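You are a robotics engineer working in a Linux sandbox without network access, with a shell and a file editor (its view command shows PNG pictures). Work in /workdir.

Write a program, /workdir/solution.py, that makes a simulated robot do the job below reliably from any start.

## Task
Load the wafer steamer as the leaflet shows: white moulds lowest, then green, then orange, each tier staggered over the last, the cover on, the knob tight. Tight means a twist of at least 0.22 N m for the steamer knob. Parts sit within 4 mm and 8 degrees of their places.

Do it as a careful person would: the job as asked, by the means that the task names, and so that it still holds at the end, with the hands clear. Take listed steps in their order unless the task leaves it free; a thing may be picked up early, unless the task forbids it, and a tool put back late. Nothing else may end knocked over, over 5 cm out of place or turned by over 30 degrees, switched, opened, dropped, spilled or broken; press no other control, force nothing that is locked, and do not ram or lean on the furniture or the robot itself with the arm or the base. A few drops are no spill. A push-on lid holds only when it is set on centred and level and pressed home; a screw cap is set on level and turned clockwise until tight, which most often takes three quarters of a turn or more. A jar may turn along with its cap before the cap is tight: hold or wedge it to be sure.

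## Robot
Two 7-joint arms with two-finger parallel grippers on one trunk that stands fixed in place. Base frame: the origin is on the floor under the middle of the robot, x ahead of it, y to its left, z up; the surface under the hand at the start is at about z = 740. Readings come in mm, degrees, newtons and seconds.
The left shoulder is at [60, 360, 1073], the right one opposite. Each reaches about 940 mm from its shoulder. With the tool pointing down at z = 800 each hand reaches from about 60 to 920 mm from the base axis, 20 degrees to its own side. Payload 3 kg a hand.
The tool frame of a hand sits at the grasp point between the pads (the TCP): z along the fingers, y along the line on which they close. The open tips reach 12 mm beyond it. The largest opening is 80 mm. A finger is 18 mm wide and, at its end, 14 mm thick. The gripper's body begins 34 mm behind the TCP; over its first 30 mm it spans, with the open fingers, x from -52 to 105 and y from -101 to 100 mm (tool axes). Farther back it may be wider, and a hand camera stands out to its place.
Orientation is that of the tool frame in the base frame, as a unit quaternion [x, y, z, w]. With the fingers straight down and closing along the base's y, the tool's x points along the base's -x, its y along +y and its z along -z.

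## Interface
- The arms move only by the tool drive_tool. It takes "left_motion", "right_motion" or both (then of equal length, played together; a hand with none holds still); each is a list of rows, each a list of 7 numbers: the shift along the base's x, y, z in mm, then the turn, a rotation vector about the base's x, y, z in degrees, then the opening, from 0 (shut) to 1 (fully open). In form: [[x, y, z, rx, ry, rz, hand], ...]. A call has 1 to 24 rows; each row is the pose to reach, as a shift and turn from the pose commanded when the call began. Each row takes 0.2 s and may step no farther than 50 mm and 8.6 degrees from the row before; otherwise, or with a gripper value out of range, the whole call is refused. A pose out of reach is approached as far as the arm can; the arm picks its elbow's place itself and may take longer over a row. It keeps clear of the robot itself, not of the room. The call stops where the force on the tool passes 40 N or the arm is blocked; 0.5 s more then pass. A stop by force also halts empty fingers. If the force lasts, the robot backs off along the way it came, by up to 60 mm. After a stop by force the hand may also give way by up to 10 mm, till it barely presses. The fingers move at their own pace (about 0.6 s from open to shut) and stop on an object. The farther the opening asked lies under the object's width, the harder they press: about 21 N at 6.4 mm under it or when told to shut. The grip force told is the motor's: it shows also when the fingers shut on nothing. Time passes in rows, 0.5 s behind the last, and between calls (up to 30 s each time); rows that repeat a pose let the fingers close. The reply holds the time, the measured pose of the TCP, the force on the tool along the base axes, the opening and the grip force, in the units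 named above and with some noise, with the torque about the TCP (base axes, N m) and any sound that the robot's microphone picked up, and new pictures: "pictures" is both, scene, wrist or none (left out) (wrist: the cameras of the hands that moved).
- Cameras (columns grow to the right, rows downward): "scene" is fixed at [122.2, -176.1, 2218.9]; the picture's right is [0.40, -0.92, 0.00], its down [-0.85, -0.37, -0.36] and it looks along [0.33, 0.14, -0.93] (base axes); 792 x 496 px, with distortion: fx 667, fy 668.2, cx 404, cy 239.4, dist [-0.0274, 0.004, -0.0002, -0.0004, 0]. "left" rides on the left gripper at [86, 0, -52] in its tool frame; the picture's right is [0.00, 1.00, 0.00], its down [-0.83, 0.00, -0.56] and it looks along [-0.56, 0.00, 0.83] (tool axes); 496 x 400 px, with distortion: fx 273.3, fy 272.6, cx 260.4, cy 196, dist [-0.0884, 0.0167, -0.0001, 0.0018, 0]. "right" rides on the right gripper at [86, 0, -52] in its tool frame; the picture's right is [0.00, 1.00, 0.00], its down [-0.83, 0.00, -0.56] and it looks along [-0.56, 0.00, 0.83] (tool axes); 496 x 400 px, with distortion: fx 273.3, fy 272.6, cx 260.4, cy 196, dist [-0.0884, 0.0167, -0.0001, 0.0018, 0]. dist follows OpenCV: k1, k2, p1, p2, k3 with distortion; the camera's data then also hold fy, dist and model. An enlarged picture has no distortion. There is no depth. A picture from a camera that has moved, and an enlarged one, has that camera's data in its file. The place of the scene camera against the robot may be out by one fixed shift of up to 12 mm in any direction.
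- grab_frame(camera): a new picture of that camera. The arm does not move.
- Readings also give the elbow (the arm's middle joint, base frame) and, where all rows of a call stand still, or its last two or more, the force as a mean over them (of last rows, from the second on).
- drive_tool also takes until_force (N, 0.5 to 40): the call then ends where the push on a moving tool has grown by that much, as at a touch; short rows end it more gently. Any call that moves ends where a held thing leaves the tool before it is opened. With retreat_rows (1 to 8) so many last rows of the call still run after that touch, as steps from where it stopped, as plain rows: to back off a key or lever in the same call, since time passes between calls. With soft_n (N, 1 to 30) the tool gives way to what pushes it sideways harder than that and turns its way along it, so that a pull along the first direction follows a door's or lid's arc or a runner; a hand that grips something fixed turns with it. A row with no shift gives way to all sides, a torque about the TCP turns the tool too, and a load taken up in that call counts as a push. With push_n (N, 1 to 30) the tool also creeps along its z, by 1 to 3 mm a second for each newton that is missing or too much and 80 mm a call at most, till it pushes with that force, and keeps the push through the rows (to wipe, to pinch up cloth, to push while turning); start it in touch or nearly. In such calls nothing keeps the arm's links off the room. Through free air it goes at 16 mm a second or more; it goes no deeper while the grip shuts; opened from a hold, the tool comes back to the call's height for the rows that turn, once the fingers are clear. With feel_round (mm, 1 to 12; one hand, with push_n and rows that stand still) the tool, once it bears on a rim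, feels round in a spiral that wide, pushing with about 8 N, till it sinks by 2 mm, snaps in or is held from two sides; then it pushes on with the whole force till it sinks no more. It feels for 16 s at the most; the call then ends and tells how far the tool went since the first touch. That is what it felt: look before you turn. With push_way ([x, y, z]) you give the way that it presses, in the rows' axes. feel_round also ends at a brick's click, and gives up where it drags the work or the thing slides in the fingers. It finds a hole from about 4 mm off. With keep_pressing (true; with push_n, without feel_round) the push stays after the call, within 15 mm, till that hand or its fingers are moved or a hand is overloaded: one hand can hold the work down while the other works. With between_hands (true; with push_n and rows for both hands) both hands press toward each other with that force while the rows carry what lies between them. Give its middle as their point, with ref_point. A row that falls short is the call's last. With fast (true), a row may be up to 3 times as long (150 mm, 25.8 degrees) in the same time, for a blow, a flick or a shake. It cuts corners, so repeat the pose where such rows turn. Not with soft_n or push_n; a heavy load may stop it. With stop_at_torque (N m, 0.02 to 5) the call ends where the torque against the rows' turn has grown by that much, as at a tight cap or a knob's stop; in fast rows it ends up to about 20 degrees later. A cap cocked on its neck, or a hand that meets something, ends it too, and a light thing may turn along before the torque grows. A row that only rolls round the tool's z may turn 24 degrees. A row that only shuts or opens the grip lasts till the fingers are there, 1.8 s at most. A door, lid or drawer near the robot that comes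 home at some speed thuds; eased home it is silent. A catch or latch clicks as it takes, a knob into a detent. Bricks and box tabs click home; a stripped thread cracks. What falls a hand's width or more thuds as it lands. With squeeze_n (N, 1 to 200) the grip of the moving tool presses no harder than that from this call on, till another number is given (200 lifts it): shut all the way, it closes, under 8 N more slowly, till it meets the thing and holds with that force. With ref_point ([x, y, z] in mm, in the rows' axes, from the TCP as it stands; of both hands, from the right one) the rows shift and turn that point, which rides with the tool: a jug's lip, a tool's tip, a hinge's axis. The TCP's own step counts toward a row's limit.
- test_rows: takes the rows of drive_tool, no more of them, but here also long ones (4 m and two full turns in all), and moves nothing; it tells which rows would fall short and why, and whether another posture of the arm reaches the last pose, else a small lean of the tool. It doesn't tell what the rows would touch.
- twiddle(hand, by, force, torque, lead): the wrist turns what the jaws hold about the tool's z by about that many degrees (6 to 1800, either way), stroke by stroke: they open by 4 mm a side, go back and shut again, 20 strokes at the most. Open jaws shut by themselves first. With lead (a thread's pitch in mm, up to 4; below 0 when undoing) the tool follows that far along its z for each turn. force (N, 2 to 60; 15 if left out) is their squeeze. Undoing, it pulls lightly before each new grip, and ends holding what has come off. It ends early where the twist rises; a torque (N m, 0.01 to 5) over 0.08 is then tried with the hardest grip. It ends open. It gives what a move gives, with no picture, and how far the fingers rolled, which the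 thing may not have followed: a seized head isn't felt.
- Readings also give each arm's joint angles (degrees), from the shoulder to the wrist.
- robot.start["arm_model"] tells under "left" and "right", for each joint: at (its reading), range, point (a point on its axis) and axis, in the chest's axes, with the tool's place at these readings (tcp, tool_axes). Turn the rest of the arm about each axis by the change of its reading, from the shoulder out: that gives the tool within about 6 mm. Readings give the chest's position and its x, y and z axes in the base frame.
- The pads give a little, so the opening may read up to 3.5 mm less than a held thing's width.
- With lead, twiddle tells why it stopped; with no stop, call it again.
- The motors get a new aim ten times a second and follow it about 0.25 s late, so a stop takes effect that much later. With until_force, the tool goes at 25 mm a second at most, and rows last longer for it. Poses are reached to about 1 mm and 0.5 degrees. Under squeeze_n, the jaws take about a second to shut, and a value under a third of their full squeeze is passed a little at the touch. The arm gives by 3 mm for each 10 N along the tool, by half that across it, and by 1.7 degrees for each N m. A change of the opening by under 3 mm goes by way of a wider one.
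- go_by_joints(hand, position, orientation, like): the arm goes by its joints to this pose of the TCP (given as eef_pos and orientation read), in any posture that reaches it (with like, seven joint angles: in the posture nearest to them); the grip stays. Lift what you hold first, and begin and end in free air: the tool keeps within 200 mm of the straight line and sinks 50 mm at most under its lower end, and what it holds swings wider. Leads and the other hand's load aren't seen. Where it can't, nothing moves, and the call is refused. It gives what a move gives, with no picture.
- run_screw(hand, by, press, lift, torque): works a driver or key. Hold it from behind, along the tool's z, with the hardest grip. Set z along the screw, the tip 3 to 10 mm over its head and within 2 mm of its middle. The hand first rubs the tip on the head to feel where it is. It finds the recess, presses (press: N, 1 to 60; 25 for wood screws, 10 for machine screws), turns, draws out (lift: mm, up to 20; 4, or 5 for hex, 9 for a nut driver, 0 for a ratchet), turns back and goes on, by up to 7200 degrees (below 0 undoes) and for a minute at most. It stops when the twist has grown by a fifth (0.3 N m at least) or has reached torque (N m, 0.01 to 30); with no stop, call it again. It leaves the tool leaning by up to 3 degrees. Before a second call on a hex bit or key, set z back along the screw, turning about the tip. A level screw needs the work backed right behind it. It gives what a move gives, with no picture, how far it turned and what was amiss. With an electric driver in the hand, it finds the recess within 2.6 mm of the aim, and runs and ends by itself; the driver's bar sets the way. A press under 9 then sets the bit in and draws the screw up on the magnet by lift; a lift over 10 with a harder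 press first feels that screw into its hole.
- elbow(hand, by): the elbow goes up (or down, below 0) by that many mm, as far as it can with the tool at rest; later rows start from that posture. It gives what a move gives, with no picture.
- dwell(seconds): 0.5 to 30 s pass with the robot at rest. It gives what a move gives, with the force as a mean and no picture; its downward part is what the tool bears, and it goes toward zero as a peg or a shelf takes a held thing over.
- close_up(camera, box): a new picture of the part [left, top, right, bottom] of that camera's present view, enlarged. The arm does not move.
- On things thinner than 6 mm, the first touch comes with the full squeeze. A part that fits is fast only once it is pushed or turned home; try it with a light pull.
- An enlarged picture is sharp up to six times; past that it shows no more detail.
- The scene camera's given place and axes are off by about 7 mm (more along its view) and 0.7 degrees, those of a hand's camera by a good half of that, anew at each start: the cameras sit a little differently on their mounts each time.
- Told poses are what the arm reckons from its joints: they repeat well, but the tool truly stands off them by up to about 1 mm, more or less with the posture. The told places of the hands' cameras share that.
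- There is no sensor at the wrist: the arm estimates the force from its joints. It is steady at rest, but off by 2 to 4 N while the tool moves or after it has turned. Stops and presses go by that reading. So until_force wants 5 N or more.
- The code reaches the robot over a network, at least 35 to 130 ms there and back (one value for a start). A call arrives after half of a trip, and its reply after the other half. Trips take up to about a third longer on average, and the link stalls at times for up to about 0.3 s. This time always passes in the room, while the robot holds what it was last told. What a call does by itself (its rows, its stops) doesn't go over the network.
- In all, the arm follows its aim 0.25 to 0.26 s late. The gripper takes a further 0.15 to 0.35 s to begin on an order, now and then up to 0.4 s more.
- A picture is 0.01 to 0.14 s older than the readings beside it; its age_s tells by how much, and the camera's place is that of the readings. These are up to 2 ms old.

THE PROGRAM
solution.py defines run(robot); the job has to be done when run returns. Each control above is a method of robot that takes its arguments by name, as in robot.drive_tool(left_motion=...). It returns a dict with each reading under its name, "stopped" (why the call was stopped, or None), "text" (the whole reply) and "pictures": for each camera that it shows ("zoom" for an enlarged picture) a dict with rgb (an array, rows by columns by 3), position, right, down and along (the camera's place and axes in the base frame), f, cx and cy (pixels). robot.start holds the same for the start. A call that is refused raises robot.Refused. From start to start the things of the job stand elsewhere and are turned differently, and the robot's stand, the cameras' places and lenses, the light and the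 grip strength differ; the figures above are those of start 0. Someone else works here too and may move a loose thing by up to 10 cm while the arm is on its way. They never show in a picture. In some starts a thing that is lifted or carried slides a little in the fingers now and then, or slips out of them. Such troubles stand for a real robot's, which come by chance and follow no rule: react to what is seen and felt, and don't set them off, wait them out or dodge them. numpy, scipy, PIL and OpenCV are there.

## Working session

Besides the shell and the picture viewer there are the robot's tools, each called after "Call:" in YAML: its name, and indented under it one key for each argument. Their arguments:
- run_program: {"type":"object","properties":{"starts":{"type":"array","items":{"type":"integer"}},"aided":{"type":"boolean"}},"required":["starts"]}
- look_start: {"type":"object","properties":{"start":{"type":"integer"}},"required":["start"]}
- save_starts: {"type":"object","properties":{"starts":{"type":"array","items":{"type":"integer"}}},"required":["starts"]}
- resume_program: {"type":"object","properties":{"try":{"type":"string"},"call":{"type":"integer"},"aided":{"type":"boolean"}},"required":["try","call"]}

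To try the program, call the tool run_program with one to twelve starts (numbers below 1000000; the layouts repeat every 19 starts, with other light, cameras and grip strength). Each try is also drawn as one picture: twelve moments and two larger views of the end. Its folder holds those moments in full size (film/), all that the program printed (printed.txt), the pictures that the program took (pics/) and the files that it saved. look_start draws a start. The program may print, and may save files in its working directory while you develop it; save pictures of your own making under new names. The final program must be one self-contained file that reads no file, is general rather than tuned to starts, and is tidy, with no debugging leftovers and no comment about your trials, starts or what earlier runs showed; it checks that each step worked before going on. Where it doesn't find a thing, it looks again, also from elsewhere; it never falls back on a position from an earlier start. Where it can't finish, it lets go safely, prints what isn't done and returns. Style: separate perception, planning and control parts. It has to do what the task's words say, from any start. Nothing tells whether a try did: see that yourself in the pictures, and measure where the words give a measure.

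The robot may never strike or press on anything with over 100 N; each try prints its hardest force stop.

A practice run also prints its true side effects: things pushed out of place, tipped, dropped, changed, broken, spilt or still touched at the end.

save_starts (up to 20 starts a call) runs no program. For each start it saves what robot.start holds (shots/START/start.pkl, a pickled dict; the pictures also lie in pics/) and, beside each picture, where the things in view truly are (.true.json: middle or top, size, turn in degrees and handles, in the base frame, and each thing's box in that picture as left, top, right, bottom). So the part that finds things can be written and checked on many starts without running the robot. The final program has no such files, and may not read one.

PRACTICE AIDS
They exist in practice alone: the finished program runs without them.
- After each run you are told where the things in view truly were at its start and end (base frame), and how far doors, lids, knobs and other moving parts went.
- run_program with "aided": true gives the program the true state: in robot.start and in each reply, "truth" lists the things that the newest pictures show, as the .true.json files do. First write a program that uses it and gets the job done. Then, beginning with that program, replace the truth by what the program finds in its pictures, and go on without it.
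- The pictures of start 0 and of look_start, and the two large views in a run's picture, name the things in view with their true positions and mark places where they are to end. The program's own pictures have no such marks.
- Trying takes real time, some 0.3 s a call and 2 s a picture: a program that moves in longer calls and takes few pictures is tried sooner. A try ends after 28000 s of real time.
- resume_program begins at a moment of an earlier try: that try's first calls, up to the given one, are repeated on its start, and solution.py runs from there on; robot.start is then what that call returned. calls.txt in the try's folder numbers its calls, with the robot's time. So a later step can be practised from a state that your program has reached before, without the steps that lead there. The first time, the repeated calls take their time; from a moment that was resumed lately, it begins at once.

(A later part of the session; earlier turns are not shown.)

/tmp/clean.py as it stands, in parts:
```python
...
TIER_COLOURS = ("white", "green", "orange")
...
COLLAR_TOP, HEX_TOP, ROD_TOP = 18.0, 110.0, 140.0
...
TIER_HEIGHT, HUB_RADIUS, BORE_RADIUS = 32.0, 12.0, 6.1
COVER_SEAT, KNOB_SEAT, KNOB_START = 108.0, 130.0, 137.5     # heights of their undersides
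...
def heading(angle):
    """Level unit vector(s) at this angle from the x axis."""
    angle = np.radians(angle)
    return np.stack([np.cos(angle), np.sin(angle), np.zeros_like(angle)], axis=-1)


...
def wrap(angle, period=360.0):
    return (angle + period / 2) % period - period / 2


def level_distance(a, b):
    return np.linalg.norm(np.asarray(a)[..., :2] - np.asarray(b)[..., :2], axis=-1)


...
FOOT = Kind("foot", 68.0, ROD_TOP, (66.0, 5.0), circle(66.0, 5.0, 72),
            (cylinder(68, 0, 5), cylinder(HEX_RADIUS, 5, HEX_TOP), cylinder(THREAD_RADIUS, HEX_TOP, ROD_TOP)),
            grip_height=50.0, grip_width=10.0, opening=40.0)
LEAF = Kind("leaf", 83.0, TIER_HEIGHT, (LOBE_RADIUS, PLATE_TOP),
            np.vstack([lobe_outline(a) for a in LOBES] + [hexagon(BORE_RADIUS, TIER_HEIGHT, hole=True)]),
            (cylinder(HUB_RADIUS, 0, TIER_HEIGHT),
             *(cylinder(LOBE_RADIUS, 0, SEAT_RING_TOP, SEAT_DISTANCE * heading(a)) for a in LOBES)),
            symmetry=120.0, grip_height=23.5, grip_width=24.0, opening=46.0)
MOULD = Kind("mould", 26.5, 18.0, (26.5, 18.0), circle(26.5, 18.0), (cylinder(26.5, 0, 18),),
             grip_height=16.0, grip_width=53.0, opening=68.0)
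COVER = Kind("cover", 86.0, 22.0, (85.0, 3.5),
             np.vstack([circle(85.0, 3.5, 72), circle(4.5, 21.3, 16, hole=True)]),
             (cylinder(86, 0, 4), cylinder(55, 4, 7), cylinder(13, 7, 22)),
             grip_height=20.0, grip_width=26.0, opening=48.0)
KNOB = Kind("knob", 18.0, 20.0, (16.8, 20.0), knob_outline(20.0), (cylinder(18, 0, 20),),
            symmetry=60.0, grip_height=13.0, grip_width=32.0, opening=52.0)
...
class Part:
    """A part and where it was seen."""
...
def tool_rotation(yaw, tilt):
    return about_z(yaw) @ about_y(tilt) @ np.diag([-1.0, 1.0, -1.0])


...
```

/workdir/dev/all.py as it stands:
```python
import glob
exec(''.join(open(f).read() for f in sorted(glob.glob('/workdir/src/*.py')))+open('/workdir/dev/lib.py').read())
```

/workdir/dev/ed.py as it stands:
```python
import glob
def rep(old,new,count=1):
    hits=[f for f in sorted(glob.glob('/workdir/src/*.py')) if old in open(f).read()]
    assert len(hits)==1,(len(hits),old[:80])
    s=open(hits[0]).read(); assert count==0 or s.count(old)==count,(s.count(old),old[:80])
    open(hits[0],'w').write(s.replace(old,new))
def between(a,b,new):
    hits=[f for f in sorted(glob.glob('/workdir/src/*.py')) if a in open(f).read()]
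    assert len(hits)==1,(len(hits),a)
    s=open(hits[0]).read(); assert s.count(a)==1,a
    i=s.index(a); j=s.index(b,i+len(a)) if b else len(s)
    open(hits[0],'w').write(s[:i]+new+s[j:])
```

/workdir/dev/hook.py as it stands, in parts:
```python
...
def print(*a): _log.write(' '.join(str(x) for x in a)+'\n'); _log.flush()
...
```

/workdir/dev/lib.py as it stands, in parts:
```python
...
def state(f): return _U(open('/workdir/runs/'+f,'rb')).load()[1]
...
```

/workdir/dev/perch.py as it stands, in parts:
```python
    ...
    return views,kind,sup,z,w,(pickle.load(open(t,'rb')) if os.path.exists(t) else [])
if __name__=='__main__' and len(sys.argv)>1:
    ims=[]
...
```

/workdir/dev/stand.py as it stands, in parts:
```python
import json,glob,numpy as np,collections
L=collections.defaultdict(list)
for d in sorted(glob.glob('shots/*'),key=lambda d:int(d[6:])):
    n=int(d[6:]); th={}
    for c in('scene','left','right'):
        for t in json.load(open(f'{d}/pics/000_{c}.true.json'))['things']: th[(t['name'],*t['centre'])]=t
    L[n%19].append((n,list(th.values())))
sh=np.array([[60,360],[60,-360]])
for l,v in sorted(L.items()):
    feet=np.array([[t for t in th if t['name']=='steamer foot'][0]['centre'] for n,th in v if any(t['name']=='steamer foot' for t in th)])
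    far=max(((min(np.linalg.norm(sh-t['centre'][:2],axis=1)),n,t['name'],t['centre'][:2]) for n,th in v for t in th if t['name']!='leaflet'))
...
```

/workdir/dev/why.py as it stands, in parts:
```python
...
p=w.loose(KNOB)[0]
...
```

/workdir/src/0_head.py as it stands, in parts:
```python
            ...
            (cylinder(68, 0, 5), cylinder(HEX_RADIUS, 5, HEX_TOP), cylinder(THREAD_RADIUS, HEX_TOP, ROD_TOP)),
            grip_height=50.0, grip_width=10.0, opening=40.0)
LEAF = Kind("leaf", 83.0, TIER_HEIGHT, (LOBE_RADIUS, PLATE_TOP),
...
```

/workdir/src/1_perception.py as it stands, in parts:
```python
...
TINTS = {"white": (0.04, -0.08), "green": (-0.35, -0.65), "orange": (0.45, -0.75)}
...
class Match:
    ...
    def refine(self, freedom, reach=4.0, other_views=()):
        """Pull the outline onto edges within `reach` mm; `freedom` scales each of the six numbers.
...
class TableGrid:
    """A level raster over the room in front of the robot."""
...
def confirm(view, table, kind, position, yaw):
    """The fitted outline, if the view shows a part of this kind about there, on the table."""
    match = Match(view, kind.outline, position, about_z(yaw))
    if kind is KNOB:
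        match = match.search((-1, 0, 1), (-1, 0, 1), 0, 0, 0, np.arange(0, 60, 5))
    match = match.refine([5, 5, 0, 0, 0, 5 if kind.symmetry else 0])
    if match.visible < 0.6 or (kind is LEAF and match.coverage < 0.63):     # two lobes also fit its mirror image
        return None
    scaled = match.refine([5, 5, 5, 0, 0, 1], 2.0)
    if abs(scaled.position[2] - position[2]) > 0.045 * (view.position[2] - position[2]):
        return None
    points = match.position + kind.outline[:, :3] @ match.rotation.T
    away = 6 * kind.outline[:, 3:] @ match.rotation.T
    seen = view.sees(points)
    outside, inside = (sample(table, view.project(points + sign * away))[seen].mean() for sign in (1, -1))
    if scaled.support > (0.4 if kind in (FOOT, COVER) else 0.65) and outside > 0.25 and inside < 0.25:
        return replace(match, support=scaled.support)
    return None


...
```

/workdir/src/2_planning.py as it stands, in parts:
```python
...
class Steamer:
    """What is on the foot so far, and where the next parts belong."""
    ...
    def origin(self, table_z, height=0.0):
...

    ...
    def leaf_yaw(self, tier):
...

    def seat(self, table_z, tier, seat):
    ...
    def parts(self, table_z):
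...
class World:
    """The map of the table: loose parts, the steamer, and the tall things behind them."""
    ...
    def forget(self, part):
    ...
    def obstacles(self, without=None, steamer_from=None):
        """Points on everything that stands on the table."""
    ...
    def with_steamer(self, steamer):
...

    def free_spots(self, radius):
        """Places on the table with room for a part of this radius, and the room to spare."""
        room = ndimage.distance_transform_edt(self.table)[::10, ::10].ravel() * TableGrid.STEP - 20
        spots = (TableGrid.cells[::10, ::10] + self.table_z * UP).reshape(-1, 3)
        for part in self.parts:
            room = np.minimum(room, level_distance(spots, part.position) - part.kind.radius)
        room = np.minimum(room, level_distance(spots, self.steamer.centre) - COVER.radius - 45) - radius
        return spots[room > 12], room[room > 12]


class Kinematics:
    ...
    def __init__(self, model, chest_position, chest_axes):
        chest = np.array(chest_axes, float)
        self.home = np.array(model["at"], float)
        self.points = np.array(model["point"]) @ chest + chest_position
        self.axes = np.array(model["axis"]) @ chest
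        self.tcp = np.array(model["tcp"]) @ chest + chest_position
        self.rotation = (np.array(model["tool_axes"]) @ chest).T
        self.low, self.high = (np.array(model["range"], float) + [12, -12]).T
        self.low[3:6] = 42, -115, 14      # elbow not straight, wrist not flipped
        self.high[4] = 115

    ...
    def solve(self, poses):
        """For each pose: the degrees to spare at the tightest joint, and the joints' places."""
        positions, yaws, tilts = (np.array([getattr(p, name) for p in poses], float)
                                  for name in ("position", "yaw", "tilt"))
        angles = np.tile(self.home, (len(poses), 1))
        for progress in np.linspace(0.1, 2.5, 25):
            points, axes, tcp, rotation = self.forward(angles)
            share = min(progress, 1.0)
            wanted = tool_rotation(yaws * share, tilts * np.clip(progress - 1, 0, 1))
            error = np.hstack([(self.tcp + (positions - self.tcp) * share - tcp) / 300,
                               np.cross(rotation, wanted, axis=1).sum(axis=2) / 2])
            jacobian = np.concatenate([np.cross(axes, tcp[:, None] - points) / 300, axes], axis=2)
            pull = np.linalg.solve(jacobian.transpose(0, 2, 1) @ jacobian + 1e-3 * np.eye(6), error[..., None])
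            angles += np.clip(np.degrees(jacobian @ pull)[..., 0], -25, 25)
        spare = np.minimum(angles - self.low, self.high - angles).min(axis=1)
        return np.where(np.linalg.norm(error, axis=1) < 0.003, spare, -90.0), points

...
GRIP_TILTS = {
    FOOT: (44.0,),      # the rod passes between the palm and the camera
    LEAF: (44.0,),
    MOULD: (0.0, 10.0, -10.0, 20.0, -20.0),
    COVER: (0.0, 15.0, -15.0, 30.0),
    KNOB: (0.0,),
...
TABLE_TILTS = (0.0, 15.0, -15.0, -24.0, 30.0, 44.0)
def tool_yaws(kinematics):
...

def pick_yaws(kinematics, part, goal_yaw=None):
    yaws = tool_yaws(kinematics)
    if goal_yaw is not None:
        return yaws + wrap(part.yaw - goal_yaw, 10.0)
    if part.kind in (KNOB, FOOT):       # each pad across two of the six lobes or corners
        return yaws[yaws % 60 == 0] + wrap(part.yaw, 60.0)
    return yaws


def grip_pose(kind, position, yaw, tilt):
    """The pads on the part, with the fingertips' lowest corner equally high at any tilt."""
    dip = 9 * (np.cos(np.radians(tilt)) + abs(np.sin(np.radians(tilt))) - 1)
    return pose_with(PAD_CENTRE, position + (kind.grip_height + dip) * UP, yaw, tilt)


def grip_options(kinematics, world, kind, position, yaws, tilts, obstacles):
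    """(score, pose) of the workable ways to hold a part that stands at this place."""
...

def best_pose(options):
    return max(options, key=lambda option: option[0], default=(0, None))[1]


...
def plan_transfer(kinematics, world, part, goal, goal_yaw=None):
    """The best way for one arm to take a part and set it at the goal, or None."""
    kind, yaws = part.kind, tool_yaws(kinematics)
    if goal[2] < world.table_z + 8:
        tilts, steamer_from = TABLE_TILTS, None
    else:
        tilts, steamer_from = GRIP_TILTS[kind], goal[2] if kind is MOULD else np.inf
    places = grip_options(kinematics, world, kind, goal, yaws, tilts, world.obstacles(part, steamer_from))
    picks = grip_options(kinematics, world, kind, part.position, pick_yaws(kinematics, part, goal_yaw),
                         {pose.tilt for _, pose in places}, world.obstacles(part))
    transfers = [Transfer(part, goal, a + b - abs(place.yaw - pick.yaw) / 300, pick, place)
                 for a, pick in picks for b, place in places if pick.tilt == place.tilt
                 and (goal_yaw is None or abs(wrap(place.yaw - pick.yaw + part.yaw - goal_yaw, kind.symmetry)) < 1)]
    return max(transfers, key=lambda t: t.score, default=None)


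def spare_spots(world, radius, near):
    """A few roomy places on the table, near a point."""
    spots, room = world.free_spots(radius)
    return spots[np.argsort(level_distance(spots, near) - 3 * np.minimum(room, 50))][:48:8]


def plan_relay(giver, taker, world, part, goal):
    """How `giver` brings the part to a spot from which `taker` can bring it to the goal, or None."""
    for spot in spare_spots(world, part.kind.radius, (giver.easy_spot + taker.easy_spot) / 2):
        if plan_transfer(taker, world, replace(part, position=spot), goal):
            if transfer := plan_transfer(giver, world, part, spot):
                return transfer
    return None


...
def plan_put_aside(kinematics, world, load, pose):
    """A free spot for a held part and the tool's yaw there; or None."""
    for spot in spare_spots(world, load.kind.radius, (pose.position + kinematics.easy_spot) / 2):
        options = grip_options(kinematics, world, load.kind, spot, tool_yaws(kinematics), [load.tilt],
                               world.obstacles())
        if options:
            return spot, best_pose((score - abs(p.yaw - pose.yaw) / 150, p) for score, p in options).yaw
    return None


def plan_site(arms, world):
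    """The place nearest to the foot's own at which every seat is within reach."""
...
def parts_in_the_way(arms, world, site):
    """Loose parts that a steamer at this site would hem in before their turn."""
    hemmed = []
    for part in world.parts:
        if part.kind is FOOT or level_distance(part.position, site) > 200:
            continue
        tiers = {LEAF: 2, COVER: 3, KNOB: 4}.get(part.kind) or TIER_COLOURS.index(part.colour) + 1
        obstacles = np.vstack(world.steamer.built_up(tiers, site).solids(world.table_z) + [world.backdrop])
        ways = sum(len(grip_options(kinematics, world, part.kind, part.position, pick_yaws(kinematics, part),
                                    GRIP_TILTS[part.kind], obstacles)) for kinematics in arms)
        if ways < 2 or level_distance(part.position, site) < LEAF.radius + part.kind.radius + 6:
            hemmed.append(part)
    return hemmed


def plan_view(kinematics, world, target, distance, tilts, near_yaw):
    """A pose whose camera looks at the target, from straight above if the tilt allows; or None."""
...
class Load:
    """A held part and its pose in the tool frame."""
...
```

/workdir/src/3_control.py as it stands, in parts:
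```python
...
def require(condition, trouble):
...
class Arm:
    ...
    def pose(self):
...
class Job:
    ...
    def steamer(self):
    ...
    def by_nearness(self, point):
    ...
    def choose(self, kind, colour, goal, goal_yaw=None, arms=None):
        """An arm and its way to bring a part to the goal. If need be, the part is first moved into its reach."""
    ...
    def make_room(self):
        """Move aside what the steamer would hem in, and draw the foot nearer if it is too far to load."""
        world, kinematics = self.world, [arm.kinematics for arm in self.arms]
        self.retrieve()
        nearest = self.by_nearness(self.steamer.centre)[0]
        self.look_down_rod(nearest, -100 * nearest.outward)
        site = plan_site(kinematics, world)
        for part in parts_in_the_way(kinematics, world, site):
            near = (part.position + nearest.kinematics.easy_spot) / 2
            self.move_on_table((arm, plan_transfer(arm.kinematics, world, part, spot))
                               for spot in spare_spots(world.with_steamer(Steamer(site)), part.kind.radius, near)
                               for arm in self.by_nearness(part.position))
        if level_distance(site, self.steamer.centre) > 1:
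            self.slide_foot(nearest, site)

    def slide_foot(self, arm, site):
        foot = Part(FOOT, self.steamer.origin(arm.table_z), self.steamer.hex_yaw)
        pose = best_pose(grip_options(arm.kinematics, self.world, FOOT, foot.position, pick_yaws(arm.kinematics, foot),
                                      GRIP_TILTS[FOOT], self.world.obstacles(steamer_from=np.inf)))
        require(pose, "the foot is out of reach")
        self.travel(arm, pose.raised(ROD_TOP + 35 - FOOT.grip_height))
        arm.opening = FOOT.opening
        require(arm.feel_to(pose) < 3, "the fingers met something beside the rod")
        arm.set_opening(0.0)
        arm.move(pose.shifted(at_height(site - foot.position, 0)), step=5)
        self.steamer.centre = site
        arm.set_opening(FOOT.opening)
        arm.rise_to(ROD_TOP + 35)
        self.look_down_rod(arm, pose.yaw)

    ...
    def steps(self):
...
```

```bash
cd /workdir && cat >> dev/stand.py <<'E'
R={'steamer foot':68,'steamer leaf':83,'drip cover':86,'steamer knob':18}
for l,v in sorted(L.items()):
    th={}
    for n,t_ in v:
        for t in t_:
            if t['name']!='leaflet' and not any(k[0]==t['name'] and np.hypot(k[1]-t['centre'][0],k[2]-t['centre'][1])<9 for k in th): th[(t['name'],*t['centre'][:2])]=t
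    P=np.array([k[1:] for k in th]); r=np.array([R.get(k[0],26.5) for k in th]); f=[k[0] for k in th].index('steamer foot')
    G=np.linalg.norm(P[:,None]-P,axis=-1)-r[:,None]-r+1e4*np.eye(len(r))
    print(l,len(P),P.min(0),P.max(0),'gaps',np.sort(G.min(1)).round()[::2],'footgap',G[f].min().round())
E
python3 dev/stand.py 2>/dev/null | tail -15; cat > dev/t4.py <<'E'
exec(open('/workdir/dev/all.py').read())
for f in sorted(glob.glob('runs/0[23]*/state1.pkl')):
    try: j=state(f[5:])
    except Exception as e: continue
    w=j.world; b=w.backdrop; c=TableGrid.cells[w.table]
    print(f[5:-11],w.steamer.centre[:2].round(),'backdrop',b.min(0)[:2].round() if len(b) else None,b.max(0)[1].round() if len(b) else None,'table',c.min(0)[:2],c.max(0)[:2])
E
python3 dev/t4.py
```

```text
0 15 [ 463. -552.] [727. 469.] gaps [ 28.  35.  35.  39.  46.  49.  55. 112.] footgap 45.0
1 15 [ 428. -572.] [747. 416.] gaps [ 29.  33.  35.  42.  42.  57.  60. 110.] footgap 42.0
2 15 [ 396. -330.] [746. 611.] gaps [ 22.  30.  35.  37.  37.  50.  55. 107.] footgap 37.0
3 15 [ 521. -376.] [824. 632.] gaps [ 29.  31.  32.  36.  41.  42.  73. 102.] footgap 36.0
4 15 [ 476. -380.] [766. 541.] gaps [32. 38. 39. 40. 41. 47. 58. 64.] footgap 39.0
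5 15 [ 372. -389.] [692. 530.] gaps [33. 34. 38. 46. 48. 59. 62. 84.] footgap 33.0
6 15 [ 435. -440.] [768. 473.] gaps [33. 36. 36. 39. 55. 58. 71. 83.] footgap 55.0
7 15 [ 437. -407.] [800. 549.] gaps [ 32.  34.  36.  37.  38.  61.  74. 141.] footgap 36.0
8 15 [ 482. -586.] [856. 415.] gaps [ 50.  51.  51.  52.  54.  69.  90. 131.] footgap 51.0
9 15 [ 572. -386.] [914. 521.] gaps [22. 25. 32. 36. 50. 54. 63. 68.] footgap 36.0
10 15 [ 473. -435.] [795. 484.] gaps [20. 27. 32. 44. 46. 53. 58. 83.] footgap 58.0
11 15 [ 415. -586.] [685. 419.] gaps [ 33.  36.  38.  39.  39.  73.  78. 112.] footgap 39.0
12 15 [ 519. -564.] [803. 386.] gaps [38. 42. 51. 52. 58. 61. 70. 73.] footgap 51.0
13 15 [ 480. -485.] [851. 499.] gaps [31. 33. 33. 44. 48. 59. 65. 89.] footgap 59.0
14 15 [ 473. -399.] [852. 539.] gaps [ 21.  29.  30.  37.  39.  51.  80. 104.] footgap 37.0
023_start2 [605. 153.] backdrop [ 796. -122.] 398.0 table [ 370. -502.] [1198.  800.]
023_start6 [598.  44.] backdrop [ 824. -214.] 286.0 table [ 370. -606.] [1196.  718.]
023_start7 [655. 110.] backdrop [ 846. -258.] 242.0 table [ 372. -564.] [1198.  766.]
023_start8 [648. -49.] backdrop [ 876. -188.] 332.0 table [ 420. -698.] [1198.  598.]
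025_start19 [682. -11.] backdrop [ 854. -198.] 302.0 table [ 418. -660.] [1198.  662.]
025_start20 [587. -57.] backdrop [ 838. -286.] 234.0 table [ 370. -710.] [1194.  612.]
025_start21 [605. 152.] backdrop [ 796. -112.] 408.0 table [ 372. -500.] [1198.  796.]
025_start25 [600.  45.] backdrop [ 824. -214.] 306.0 table [ 372. -598.] [1198.  720.]
025_start26 [655. 112.] backdrop [ 844. -266.] 254.0 table [ 372. -546.] [1192.  748.]
025_start6 [598.  44.] backdrop [ 824. -214.] 286.0 table [ 372. -606.] [1196.  716.]
026_start22 [802. 140.] backdrop [934. -74.] 446.0 table [ 468. -498.] [1198.  798.]
026_start23 [665. 106.] backdrop [ 878. -130.] 370.0 table [ 420. -548.] [1198.  746.]
026_start24 [550.  93.] backdrop [ 786. -150.] 410.0 table [ 322. -550.] [1136.  746.]
026_start27 [649. -47.] backdrop [ 876. -188.] 312.0 table [ 418. -698.] [1198.  606.]
026_start38 [682. -11.] backdrop [ 850. -200.] 320.0 table [ 420. -648.] [1198.  646.]
026_start39 [587. -58.] backdrop [ 838. -330.] 230.0 table [ 372. -706.] [1196.  610.]
033_start14 [736.  93.] backdrop [ 850. -122.] 358.0 table [ 418. -550.] [1198.  760.]
033_start216 [654. 112.] backdrop [ 846. -258.] 242.0 table [ 372. -566.] [1198.  774.]
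033_start41 [802. 137.] backdrop [936. -58.] 422.0 table [ 466. -502.] [1198.  796.]
033_start47 [761. 123.] backdrop [ 970. -208.] 272.0 table [ 514. -552.] [1198.  746.]
033_start65 [652. -49.] backdrop [ 876. -190.] 310.0 table [ 418. -700.] [1198.  606.]
033_start68 [640. -42.] backdrop [ 852. -252.] 268.0 table [ 366. -724.] [1198.  608.]
```

```bash
cd /workdir && nproc && cat > dev/dry.py <<'E'
import os
os.environ['OMP_NUM_THREADS']=os.environ['OPENBLAS_NUM_THREADS']='1'
exec(open('/workdir/dev/all.py').read())
from multiprocessing import Pool
class Rb: start=pickle.load(open('/workdir/shots/0/start.pkl','rb'))
def layout(seed):
    r=np.random.default_rng(seed); w=World(); x0=r.choice([370,420,470,520,520]); yf=r.uniform(-70,160)
    foot=np.array([min(x0+r.uniform(220,340),830),yf,740.]); w.parts=[Part(FOOT,foot)]; w.steamer=Steamer(foot); w.steamer.hex_yaw=r.uniform(-30,30)
    lx,ly=x0+r.uniform(430,480),yf+r.uniform(-100,100)
    c=TableGrid.cells; w.table=(c[...,0]>x0)&(abs(c[...,1]-yf)<650)&~((c[...,0]>lx)&(abs(c[...,1]-ly)<230)); w.sides=(yf-640,yf+640)
    w.backdrop=np.array([(lx+b,y,740+z) for y in np.arange(ly-250,ly+260,20) for z in np.arange(0,281,20) for b in np.arange(z/2.1,200,40)])
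    for kind,col in [(COVER,None)]+[(LEAF,None)]*3+[(KNOB,None)]+[(MOULD,c) for c in TIER_COLOURS for _ in range(3)]:
        while True:
            p=np.array([r.uniform(x0+20+kind.radius,x0+450-kind.radius),yf+(r.normal(0,150) if kind is KNOB else r.uniform(-550,500)),740.])
            if min(level_distance(p,s) for s in ([60,360],[60,-360]))>870 or (abs(p[1]-ly)<250+kind.radius and p[0]+kind.radius>lx-25): continue
            if all(level_distance(p,q.position)-kind.radius-q.kind.radius>(34 if q.kind is FOOT else 24) for q in w.parts): break
        w.parts.append(Part(kind,p,r.uniform(-180,180),[(*TINTS[col],1.)] if col else []))
    return w
class Dry(Job):
    def look_down_rod(s,arm,y):
        top=s.steamer.origin(740.,ROD_TOP)
        require(plan_view(arm.kinematics,s.world,top,130.,(44.,34.,20.),y),'no view')
    def settle_doubt(s): pass
    def read_colours(s): pass
    def pick(s,arm,part,pose):
        s.world.forget(part); arm.load=Load(part,np.zeros(3),np.eye(3)); s.busy_arm=arm; s.spare=min(s.spare,arm.kinematics.solve([pose])[0][0]); s.pyaw=part.yaw-pose.yaw
    def set_down(s,arm,spot,yaw):
        s.ev.append(f'{arm.side[0]}:{arm.load.kind.name}{arm.load.part.position[:2].round()}'); s.world.parts.append(replace(arm.load.part,position=spot,yaw=s.pyaw+yaw)); arm.load=None
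    def slide_foot(s,arm,site):
        foot = Part(FOOT, s.steamer.origin(740.), s.steamer.hex_yaw)
        require(grip_options(arm.kinematics, s.world, FOOT, foot.position, pick_yaws(arm.kinematics, foot),GRIP_TILTS[FOOT], s.world.obstacles(steamer_from=np.inf)),'foot out of reach')
        s.ev.append(f'slide{level_distance(site,s.steamer.centre):.0f}'); s.steamer.centre=site
    def rod(s,kind,h,tier=None):
        arm,plan=s.choose(kind,None,s.steamer.origin(740.,h)); s.look_down_rod(arm,plan.place.yaw)
        arm,plan=s.choose(kind,None,s.steamer.origin(740.,h),s.steamer.leaf_yaw(tier) if kind is LEAF else None,[arm]); s.pick(arm,plan.part,plan.pick); arm.load=None
    def add_leaf(s,t): s.rod(LEAF,COLLAR_TOP+t*TIER_HEIGHT,t); s.steamer.leaf_yaws.append(s.steamer.leaf_yaw(t))
    def add_mould(s,t,k):
        arm,plan=s.choose(MOULD,TIER_COLOURS[t],s.steamer.seat(740.,t,k)); s.pick(arm,plan.part,plan.pick); arm.load=None; s.steamer.filled.add((t,k))
    def add_cover(s): s.rod(COVER,COVER_SEAT); s.steamer.covered=True
    def add_knob(s): s.rod(KNOB,KNOB_START)
def go(seed):
    j=Dry(Rb); j.ev=[]; j.spare=99
    if isinstance(seed,str): j.world=state(seed).world; j.world.failed_poses=[]
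    else: j.world=layout(seed)
    f=j.steamer.centre[:2].round(); t=time.time()
    for name,a,args in j.steps()[1:-1]:
        try: a(*args)
        except Setback as e:
            far=[(p.colour or p.kind.name,*p.position[:2].round().astype(int).tolist()) for p in j.world.parts if (p.colour or p.kind.name) in name or ('room' in name and 0<level_distance(p.position,f)<200)]
            return f'{seed} FAIL {name}: {e} foot{f} back{j.world.backdrop[:,0].min():.0f} {far} {j.ev}'
    return f'{seed} ok foot{f} spare{j.spare:.0f} {time.time()-t:.0f}s {" ".join(j.ev)}'
if __name__=='__main__' and len(sys.argv)>1:
    seeds=eval(sys.argv[1])
    with Pool() as p: out=p.map(go,seeds,1)
    for o in out:
        if 'FAIL' in o or len(sys.argv)>2: print(o)
    print(sum('FAIL' in o for o in out),'of',len(out),'fail; moves',sum(o.count(':') for o in out if 'FAIL' not in o),'slides',sorted(int(x.split()[0].strip("',]")) for o in out for x in o.split('slide')[1:]))
E
time python3 dev/dry.py "range(32)" v
```

```text
2
0 ok foot[745.  -8.] spare8 9s l:leaf[858. 423.]
1 FAIL making room: a part or its place is out of reach foot[707. 149.] back916 [('foot', 707, 149), ('leaf', 789, 316), ('white', 847, 94), ('green', 573, 105), ('knob', 540, 220)] ['l:knob[583. 258.]']
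2 FAIL making room: foot out of reach foot[830.  -1.] back980 [('foot', 830, -1), ('white', 751, 100)] ['r:leaf[663. -97.]']
3 FAIL making room: a part or its place is out of reach foot[830. -16.] back955 [('foot', 830, -16), ('knob', 640, -2)] []
4 FAIL making room: a part or its place is out of reach foot[830.  48.] back980 [('foot', 830, 48), ('knob', 685, 42), ('orange', 915, 225)] []
5 ok foot[802. 116.] spare5 11s l:knob[648.  77.] slide47 r:mould[ 569. -393.]
6 ok foot[734.   9.] spare3 10s slide30
7 FAIL making room: a part or its place is out of reach foot[830. 136.] back965 [('foot', 830, 136), ('leaf', 665, 230), ('white', 912, 247), ('green', 807, 297)] []
8 ok foot[778. 157.] spare1 12s l:mould[903. 238.] l:mould[927. 363.] r:mould[848. -66.]
9 ok foot[762.  -4.] spare10 12s slide47 r:knob[ 872. -180.]
10 FAIL making room: a part or its place is out of reach foot[830. -22.] back976 [('foot', 830, -22), ('white', 654, -106)] []
11 ok foot[662.  45.] spare12 11s 
12 ok foot[763. 148.] spare5 14s l:mould[829.  23.] l:mould[861. 235.] r:mould[ 596. -325.] r:knob[ 881. -135.]
13 FAIL making room: a part or its place is out of reach foot[830. 127.] back954 [('foot', 830, 127)] []
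14 ok foot[674.  13.] spare11 12s 
15 ok foot[781. 118.] spare7 9s l:knob[699.   9.] l:mould[913. 225.] slide30 l:leaf[881. 388.]
16 ok foot[701.  29.] spare5 8s l:knob[809. 139.]
17 ok foot[807. -33.] spare10 10s r:leaf[ 677. -207.] r:knob[ 806. -204.] slide80 l:mould[737. 251.] r:leaf[ 920. -400.]
18 ok foot[774.  95.] spare6 9s l:knob[694. 187.] slide30 r:leaf[821. -98.] l:mould[ 610. -294.]
19 ok foot[723. 143.] spare4 12s r:mould[819.  -5.] r:mould[820. -86.]
20 ok foot[755.  36.] spare4 15s l:knob[615.  32.] slide30 l:mould[910. 420.] r:mould[ 898. -137.]
21 ok foot[725.  69.] spare10 9s 
22 ok foot[751. -24.] spare9 9s l:knob[834.  63.] slide30
23 ok foot[605.  78.] spare11 12s l:knob[591. 213.]
24 ok foot[709.  23.] spare12 9s l:knob[579.  34.]
25 ok foot[716. -70.] spare2 9s l:mould[865. 354.]
26 FAIL making room: a part or its place is out of reach foot[748. -16.] back991 [('foot', 748, -16), ('knob', 833, 87), ('white', 589, -87), ('orange', 721, 145)] []
27 ok foot[605.   2.] spare6 10s 
28 ok foot[830. 134.] spare5 8s l:knob[645.  87.] l:mould[712. 200.] slide80
29 ok foot[802.  46.] spare0 8s r:knob[684. -21.] slide80
30 ok foot[601.  29.] spare12 10s l:knob[722.  55.]
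31 FAIL making room: a part or its place is out of reach foot[771. -54.] back934 [('foot', 771, -54), ('leaf', 635, -192), ('knob', 890, -162), ('white', 636, 51), ('green', 790, 95), ('green', 634, -57)] []
9 of 32 fail; moves 35 slides [30, 30, 30, 30, 30, 47, 47, 80, 80, 80]
real	2m10.095s
user	4m16.685s
sys	0m0.108s
```

```bash
cd /workdir && cp -r src src_v033 && python3 - <<'E'
exec(open('dev/ed.py').read())
rep('''            share = min(progress, 1.0)
            wanted = tool_rotation(yaws * share, tilts * np.clip(progress - 1, 0, 1))
            error = np.hstack([(self.tcp + (positions - self.tcp) * share - tcp) / 300,''','''            share = np.interp(progress, (0, 1, 2.1), (0, 0.7, 1))       # a far pose is only reached once tilted
            wanted = tool_rotation(yaws * min(progress, 1.0), tilts * np.clip(progress - 1, 0, 1))
            error = np.hstack([(self.tcp + (positions - self.tcp) * share - tcp) / 300,''')
E
python3 dev/why.py | head -10; time python3 dev/dry.py "[1,2,3,4,7,10,13,26,31,'033_start47/state1.pkl']" v
```

```text
[762.49 119.72 738.09] [762.49 119.72 738.09] [('knob', array([900., 154., 738.]))]
[  59.96  360.02 1073.1 ] [-152.  -87. -152.   42. -115.   14. -197.] [152.  87. 152. 162. 115. 167. 107.]
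0 -201: sp-90 st44 bd19 w68 | -141: sp-90 st53 bd34 w69 | -81: sp-90 st27 bd16 w73 | -21: sp-90 st44 bd65 w80 | 39: sp-90 st39 bd37 w87 | 99: sp-90 st27 bd16 w94
15 -201: sp-90 st42 bd45 w78 | -141: sp-90 st42 bd47 w76 | -81: sp-90 st26 bd15 w164 | -21: sp-90 st45 bd50 w139 | 39: sp-90 st50 bd29 w148 | 99: sp-90 st29 bd21 w171
-15 -201: sp-90 st45 bd3 w123 | -141: sp-90 st51 bd6 w148 | -81: sp-90 st29 bd21 w172 | -21: sp-90 st27 bd78 w88 | 39: sp-90 st2 bd47 w99 | 99: sp-90 st26 bd15 w164
-24 -201: sp-90 st44 bd0 w108 | -141: sp-90 st50 bd0 w124 | -81: sp-90 st28 bd22 w80 | -21: sp-8 st9 bd77 w86 | 39: sp-90 st0 bd52 w70 | 99: sp-90 st26 bd12 w162
-34 -201: sp-90 st44 bd0 w73 | -141: sp-90 st50 bd0 w95 | -81: sp-90 st28 bd23 w58 | -21: sp3 st0 bd77 w93 | 39: sp-90 st0 bd55 w52 | 99: sp-90 st24 bd11 w120
30 -201: sp5 st26 bd74 w98 | -141: sp-90 st11 bd54 w64 | -81: sp-90 st25 bd11 w153 | -21: sp-90 st44 bd28 w87 | 39: sp-90 st50 bd22 w77 | 99: sp-90 st28 bd23 w103
44 -201: sp-10 st0 bd77 w88 | -141: sp-90 st9 bd59 w51 | -81: sp-90 st23 bd8 w131 | -21: sp-90 st44 bd0 w39 | 39: sp-90 st50 bd2 w69 | 99: sp-90 st23 bd19 w145
[[1000.0, 739.0], [1040.0, 739.0], [1080.0, 739.0], [1120.0, 739.0], [1160.0, 739.0], [1010.0, 759.0], [1050.0, 759.0], [1090.0, 759.0], [1130.0, 759.0], [1170.0, 759.0], [1019.0, 779.0], [1059.0, 779.0], [1099.0, 779.0], [1139.0, 779.0], [1179.0, 779.0], [1029.0, 799.0], [1069.0, 799.0], [1109.0, 799.0], [1149.0, 799.0], [1189.0, 799.0], [1038.0, 819.0], [1078.0, 819.0], [1118.0, 819.0], [1158.0, 819.0], [1198.0, 819.0], [1048.0, 839.0], [1088.0, 839.0], [1128.0, 839.0], [1168.0, 839.0], [1057.0, 859.0]]
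1 FAIL making room: a part or its place is out of reach foot[707. 149.] back916 [('foot', 707, 149), ('leaf', 789, 316), ('white', 847, 94), ('green', 573, 105), ('knob', 540, 220)] ['l:knob[583. 258.]']
2 ok foot[830.  -1.] spare8 8s r:leaf[663. -97.] slide120
3 FAIL making room: a part or its place is out of reach foot[830. -16.] back955 [('foot', 830, -16), ('knob', 640, -2)] []
4 FAIL making room: a part or its place is out of reach foot[830.  48.] back980 [('foot', 830, 48), ('knob', 685, 42), ('orange', 915, 225)] []
7 FAIL making room: a part or its place is out of reach foot[830. 136.] back965 [('foot', 830, 136), ('leaf', 665, 230), ('white', 912, 247), ('green', 807, 297)] []
10 FAIL making room: a part or its place is out of reach foot[830. -22.] back976 [('foot', 830, -22), ('white', 654, -106)] []
13 FAIL making room: a part or its place is out of reach foot[830. 127.] back954 [('foot', 830, 127)] []
26 ok foot[748. -16.] spare5 11s l:knob[833.  87.] slide30 l:mould[881. 456.] l:mould[918. 245.]
31 FAIL making room: a part or its place is out of reach foot[771. -54.] back934 [('foot', 771, -54), ('leaf', 635, -192), ('knob', 890, -162), ('white', 636, 51), ('green', 790, 95), ('green', 634, -57)] []
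033_start47/state1.pkl ok foot[761. 123.] spare2 14s l:knob[900. 154.] r:mould[ 916. -247.] l:mould[ 659. -275.]
7 of 10 fail; moves 7 slides [30, 120]
real	0m27.364s
user	0m48.001s
sys	0m0.076s
```

```bash
cd /workdir && cat > dev/why2.py <<'E'
import sys; A=sys.argv[1]; sys.argv=sys.argv[:1]
exec(open('/workdir/dev/dry.py').read())
for seed in eval(A):
    j=Dry(Rb); w=j.world=layout(seed); K=[a.kinematics for a in j.arms]
    site=plan_site(K,w); print('==',seed,w.steamer.centre.round(),site.round())
    nearest=j.by_nearness(w.steamer.centre)[0]
    for p in parts_in_the_way(K,w,site):
        n=[len(grip_options(k,w,p.kind,p.position,pick_yaws(k,p),TABLE_TILTS,w.obstacles(p))) for k in K]
        near=(p.position+nearest.kinematics.easy_spot)/2
        sp=spare_spots(w.with_steamer(Steamer(site)),p.kind.radius,near)
        print(p.kind.name,p.position[:2].round(),'picks',n,'spots',[(s[:2].tolist(),[int(bool(plan_transfer(k,w,p,s))) for k in K]) for s in sp[:3]])
E
python3 dev/why2.py "[1,3,4,7,10,13,31]"
```

```text
== 1 [707. 149. 740.] [707. 149. 740.]
knob [583. 258.] picks [17, 7] spots [([540.0, 220.0], [1, 1]), ([540.0, 180.0], [1, 1]), ([540.0, 400.0], [1, 0])]
mould [847.  94.] picks [0, 0] spots [([540.0, 200.0], [0, 0]), ([580.0, 380.0], [0, 0]), ([600.0, 420.0], [0, 0])]
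== 3 [830. -16. 740.] [720. -65. 740.]
leaf [ 653. -155.] picks [101, 140] spots [([1060.0, -420.0], [0, 0]), ([1040.0, -500.0], [0, 0]), ([1020.0, -520.0], [0, 0])]
knob [640.  -2.] picks [24, 23] spots [([600.0, -280.0], [1, 1]), ([680.0, -280.0], [0, 1]), ([700.0, -280.0], [0, 1])]
== 4 [830.  48. 740.] [719.  93. 740.]
leaf [653. 199.] picks [146, 45] spots [([980.0, 500.0], [0, 0]), ([1040.0, 440.0], [0, 0]), ([960.0, 480.0], [0, 0])]
knob [685.  42.] picks [20, 22] spots [([600.0, -60.0], [1, 1]), ([600.0, -80.0], [1, 1]), ([580.0, -80.0], [1, 1])]
== 7 [830. 136. 740.] [753. 159. 740.]
leaf [665. 230.] picks [146, 17] spots [([1000.0, 600.0], [0, 0]), ([1040.0, 600.0], [0, 0]), ([1000.0, -180.0], [0, 0])]
mould [912. 247.] picks [6, 0] spots [([780.0, 400.0], [1, 0]), ([780.0, 420.0], [1, 0]), ([800.0, 380.0], [1, 0])]
== 10 [830. -22. 740.] [720. -70. 740.]
leaf [ 760. -234.] picks [0, 140] spots [([1040.0, -480.0], [0, 0]), ([1060.0, -500.0], [0, 0]), ([1000.0, -480.0], [0, 0])]
mould [ 654. -106.] picks [109, 135] spots [([620.0, -280.0], [1, 1]), ([580.0, -260.0], [1, 1]), ([580.0, -320.0], [1, 1])]
== 13 [830. 127. 740.] [753. 150. 740.]
leaf [645.  37.] picks [144, 134] spots [([960.0, 600.0], [0, 0]), ([980.0, 620.0], [0, 0]), ([1120.0, -180.0], [0, 0])]
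== 31 [771. -54. 740.] [743. -66. 740.]
leaf [ 635. -192.] picks [60, 137] spots [([1020.0, -520.0], [0, 0]), ([1040.0, -560.0], [0, 0]), ([1100.0, -540.0], [0, 0])]
knob [ 890. -162.] picks [0, 2] spots [([780.0, -260.0], [0, 1]), ([820.0, -280.0], [0, 1]), ([800.0, -240.0], [0, 1])]
mould [634. -57.] picks [118, 116] spots [([540.0, -100.0], [1, 1]), ([540.0, -40.0], [1, 1]), ([580.0, -20.0], [1, 1])]
```

```bash
cd /workdir && python3 - <<'E'
exec(open('dev/ed.py').read())
rep('''    def free_spots(self, radius):
        """Places on the table with room for a part of this radius, and the room to spare."""''','''    def free_spots(self, part):
        """Places on the table with room for this part, and the room to spare."""''')
rep('''        for part in self.parts:
            room = np.minimum(room, level_distance(spots, part.position) - part.kind.radius)
        room = np.minimum(room, level_distance(spots, self.steamer.centre) - COVER.radius - 45) - radius
''','''        for other in self.parts:
            if other is not part:
                room = np.minimum(room, level_distance(spots, other.position) - other.kind.radius)
        room = np.minimum(room, level_distance(spots, self.steamer.centre) - COVER.radius - 45) - part.kind.radius
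''')
rep('''def spare_spots(world, radius, near):
    """A few roomy places on the table, near a point."""
    spots, room = world.free_spots(radius)
    return spots[np.argsort(level_distance(spots, near) - 3 * np.minimum(room, 50))][:48:8]
''','''def spare_spots(world, part, near):
    """A few roomy places for a part, near a point and well apart from each other."""
    spots, room = world.free_spots(part)
    chosen = []
    for spot in spots[np.argsort(level_distance(spots, near) - 3 * np.minimum(room, 50))]:
        if len(chosen) < 8 and all(level_distance(spot, other) > 50 for other in chosen):
            chosen.append(spot)
    return chosen
''')
rep('spare_spots(world, part.kind.radius, (giver','spare_spots(world, part, (giver')
rep('spare_spots(world, load.kind.radius, (pose','spare_spots(world, load.part, (pose')
rep('Steamer(site)), part.kind.radius, near)','Steamer(site)), part, near)')
s=open('dev/dry.py').read()
s=s.replace("min(x0+r.uniform(220,340),830)","min(x0+r.uniform(220,340),770+abs(yf)*.27)").replace("[370,420,470,520,520]","[420,470,520]")
s=s.replace("""    for name,a,args in j.steps()[1:-1]:
        try:""","""    r=np.random.default_rng(hash(seed)%1000+5)
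    for name,a,args in j.steps()[1:-1]:
        c=[p for p in j.world.parts if (p.colour or p.kind.name) in name]
        if os.environ.get('CO') and c and r.random()<.25:
            p=c[0]
            for _ in range(30):
                q=p.position+r.uniform(50,100)*heading(r.uniform(0,360)); b=j.world.backdrop
                if min(level_distance(q,s) for s in ([60,360],[60,-360]))<870 and level_distance(b,q).min()>p.kind.radius+12 and level_distance(q,j.steamer.centre)>p.kind.radius+93 and all(o is p or level_distance(q,o.position)-p.kind.radius-o.kind.radius>10 for o in j.world.parts): p.position=q; j.ev.append(f'CO{q[:2].round()}'); break
        try:""")
open('dev/dry.py','w').write(s)
E
time python3 dev/dry.py "range(100)"
```

```text
1 FAIL making room: a part or its place is out of reach foot[707. 149.] back916 [('foot', 707, 149), ('leaf', 789, 316), ('white', 847, 94), ('green', 573, 105), ('knob', 560, 240)] ['l:knob[583. 258.]']
4 FAIL making room: a part or its place is out of reach foot[783.  48.] back980 [('foot', 783, 48), ('leaf', 722, -137), ('leaf', 653, 199), ('knob', 849, 165), ('orange', 651, -10)] []
17 FAIL making room: foot out of reach foot[779. -33.] back961 [('foot', 779, -33), ('white', 696, 65)] ['r:leaf[ 677. -207.]', 'r:knob[ 806. -204.]']
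41 FAIL making room: a part or its place is out of reach foot[705. 107.] back942 [('foot', 705, 107), ('knob', 843, 94), ('orange', 813, -1), ('orange', 761, 232)] []
43 FAIL making room: a part or its place is out of reach foot[692. -60.] back929 [('foot', 692, -60), ('leaf', 806, 98), ('knob', 833, -63), ('white', 601, 81), ('white', 803, -158), ('orange', 582, -154)] []
47 FAIL making room: a part or its place is out of reach foot[696. 103.] back898 [('foot', 696, 103), ('white', 576, 0), ('green', 823, 62), ('green', 687, 290)] []
67 FAIL making room: a part or its place is out of reach foot[781. -41.] back980 [('foot', 781, -41), ('knob', 874, 80)] ['r:cover[ 706. -218.]']
71 FAIL making room: foot out of reach foot[784.  51.] back960 [('foot', 784, 51), ('green', 586, 75)] ['l:knob[636. 189.]', 'l:mould[715. 163.]']
72 FAIL making room: a part or its place is out of reach foot[768. -68.] back986 [('foot', 768, -68), ('leaf', 631, 56), ('knob', 884, -128), ('white', 845, -207)] []
86 FAIL making room: foot out of reach foot[778. -30.] back968 [('foot', 778, -30), ('white', 724, 128), ('green', 628, -97)] []
98 FAIL making room: a part or its place is out of reach foot[699. 126.] back904 [('foot', 699, 126), ('knob', 856, 128), ('orange', 607, -22), ('orange', 541, 32)] []
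11 of 100 fail; moves 127 slides [30, 30, 30, 30, 30, 30, 30, 30, 30, 30, 30, 30, 30, 30, 30, 30, 30, 30, 30, 30, 30, 30, 30, 30, 47, 47, 47, 47, 47, 47, 47, 47, 47, 47, 47, 47, 47, 47, 47, 47, 47, 47, 47, 47, 47, 47, 47, 47]
real	8m35.471s
user	16m47.706s
sys	0m0.169s
```

```bash
cd /workdir && python3 - <<'E'
exec(open('dev/ed.py').read())
between('def pick_yaws(','def grip_pose(','''def pick_yaws(kinematics, part, goal_yaw=None):
    """The tool's yaws, shifted by a little so that some fit the part's flats, or its turn at the goal."""
    return tool_yaws(kinematics) + (wrap(part.yaw - (goal_yaw or 0.0), 10.0) if part.kind.symmetry else 0.0)


''')
rep('''grip_height=50.0, grip_width=10.0''','''symmetry=60.0, grip_height=50.0, grip_width=10.0''')
rep('''match = match.refine([5, 5, 0, 0, 0, 5 if kind.symmetry else 0])''','''match = match.refine([5, 5, 0, 0, 0, 5 if kind in (LEAF, KNOB) else 0])''')
rep('''def best_pose(options):''','''def pick_options(kinematics, world, part, tilts, obstacles, goal_yaw=None):
    """(score, pose) of the workable ways to take a part; a six-sided one is best taken by its flats."""
    options = grip_options(kinematics, world, part.kind, part.position, pick_yaws(kinematics, part, goal_yaw),
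                           tilts, obstacles)
    return [(score - 3 * (part.kind.symmetry == 60 and abs(wrap(pose.yaw - part.yaw, 60.0)) > 1), pose)
            for score, pose in options]


def best_pose(options):''')
rep('''    picks = grip_options(kinematics, world, kind, part.position, pick_yaws(kinematics, part, goal_yaw),
                         {pose.tilt for _, pose in places}, world.obstacles(part))
''','''    picks = pick_options(kinematics, world, part, {pose.tilt for _, pose in places}, world.obstacles(part), goal_yaw)
''')
rep('''        ways = sum(len(grip_options(kinematics, world, part.kind, part.position, pick_yaws(kinematics, part),
                                    GRIP_TILTS[part.kind], obstacles)) for kinematics in arms)
''','''        ways = sum(len(pick_options(kinematics, world, part, GRIP_TILTS[part.kind], obstacles)) for kinematics in arms)
''')
rep('''        pose = best_pose(grip_options(arm.kinematics, self.world, FOOT, foot.position, pick_yaws(arm.kinematics, foot),
                                      GRIP_TILTS[FOOT], self.world.obstacles(steamer_from=np.inf)))
''','''        pose = best_pose(pick_options(arm.kinematics, self.world, foot, GRIP_TILTS[FOOT],
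                                      self.world.obstacles(steamer_from=np.inf)))
''')
rep('self.low[3:6] = 42, -115, 14 ','self.low[3:6] = 38, -115, 14 ')
s=open('dev/dry.py').read()
s=s.replace("grip_options(arm.kinematics, s.world, FOOT, foot.position, pick_yaws(arm.kinematics, foot),GRIP","pick_options(arm.kinematics, s.world, foot,GRIP")
open('dev/dry.py','w').write(s)
E
grep -n "symmetry" src/*.py | cut -c1-170; time python3 dev/dry.py "[1,4,17,41,43,47,67,71,72,86,98]" v
```

```text
src/0_head.py:110:    symmetry: float = 0.0   # the turn that leaves it the same; 0 if it is round
src/0_head.py:119:            symmetry=60.0, grip_height=50.0, grip_width=10.0, opening=40.0)
src/0_head.py:124:            symmetry=120.0, grip_height=23.5, grip_width=24.0, opening=46.0)
src/0_head.py:132:            symmetry=60.0, grip_height=13.0, grip_width=32.0, opening=52.0)
src/0_head.py:199:        turn = 0.0 if yaw is None else wrap(self.yaw - yaw, self.kind.symmetry)
src/1_perception.py:397:    turn = 1 if kind.symmetry else 0
src/1_perception.py:452:    turn = 1 if kind.symmetry else 0
src/1_perception.py:521:    turn = 1 if kind.symmetry else 0
src/1_perception.py:534:    kind, turn = part.kind, 1 if part.kind.symmetry else 0
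src/2_planning.py:266:    return tool_yaws(kinematics) + (wrap(part.yaw - (goal_yaw or 0.0), 10.0) if part.kind.symmetry else 0.0)
src/2_planning.py:286:    return [(score - 3 * (part.kind.symmetry == 60 and abs(wrap(pose.yaw - part.yaw, 60.0)) > 1), pose)
src/2_planning.py:314:                 and (goal_yaw is None or abs(wrap(place.yaw - pick.yaw + part.yaw - goal_yaw, kind.symmetry)) < 1)]
src/2_planning.py:483:                             self.kind.symmetry)
src/3_control.py:401:        turn = wrap(match.yaw - planned.yaw, kind.symmetry) if kind.symmetry else 0.0
src/3_control.py:636:        arm.move(grip_pose(KNOB, match.position, yaw + wrap(match.yaw - yaw, KNOB.symmetry), 0.0))
src/3_control.py:654:            followed += wrap(yaw - arm.aim.yaw, KNOB.symmetry)
1 FAIL making room: a part or its place is out of reach foot[707. 149.] back916 [('foot', 707, 149), ('leaf', 789, 316), ('knob', 583, 258), ('white', 847, 94), ('green', 573, 105)] []
4 FAIL making room: a part or its place is out of reach foot[783.  48.] back980 [('foot', 783, 48), ('leaf', 722, -137), ('leaf', 653, 199), ('knob', 849, 165), ('orange', 651, -10)] []
17 ok foot[779. -33.] spare9 11s r:leaf[ 677. -207.] slide47 l:leaf[886. 291.]
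41 ok foot[705. 107.] spare5 11s l:knob[843.  94.] r:mould[813.  -1.]
43 ok foot[692. -60.] spare8 12s r:knob[833. -63.]
47 ok foot[696. 103.] spare1 10s r:mould[823.  62.]
67 ok foot[781. -41.] spare3 11s r:cover[ 706. -218.] l:knob[874.  80.] slide47 l:mould[869. 443.]
71 ok foot[784.  51.] spare7 16s l:mould[715. 163.] slide47 r:mould[ 864. -137.] l:mould[926. 328.]
72 ok foot[768. -68.] spare7 11s r:knob[ 884. -128.] slide30 l:leaf[875. 334.]
86 ok foot[778. -30.] spare5 15s slide47 l:leaf[ 695. -220.] r:knob[ 902. -194.]
98 FAIL making room: a part or its place is out of reach foot[699. 126.] back904 [('foot', 699, 126), ('knob', 856, 128), ('orange', 607, -22), ('orange', 541, 32)] []
3 of 11 fail; moves 16 slides [30, 47, 47, 47, 47]
real	0m56.801s
user	1m44.585s
sys	0m0.163s
```

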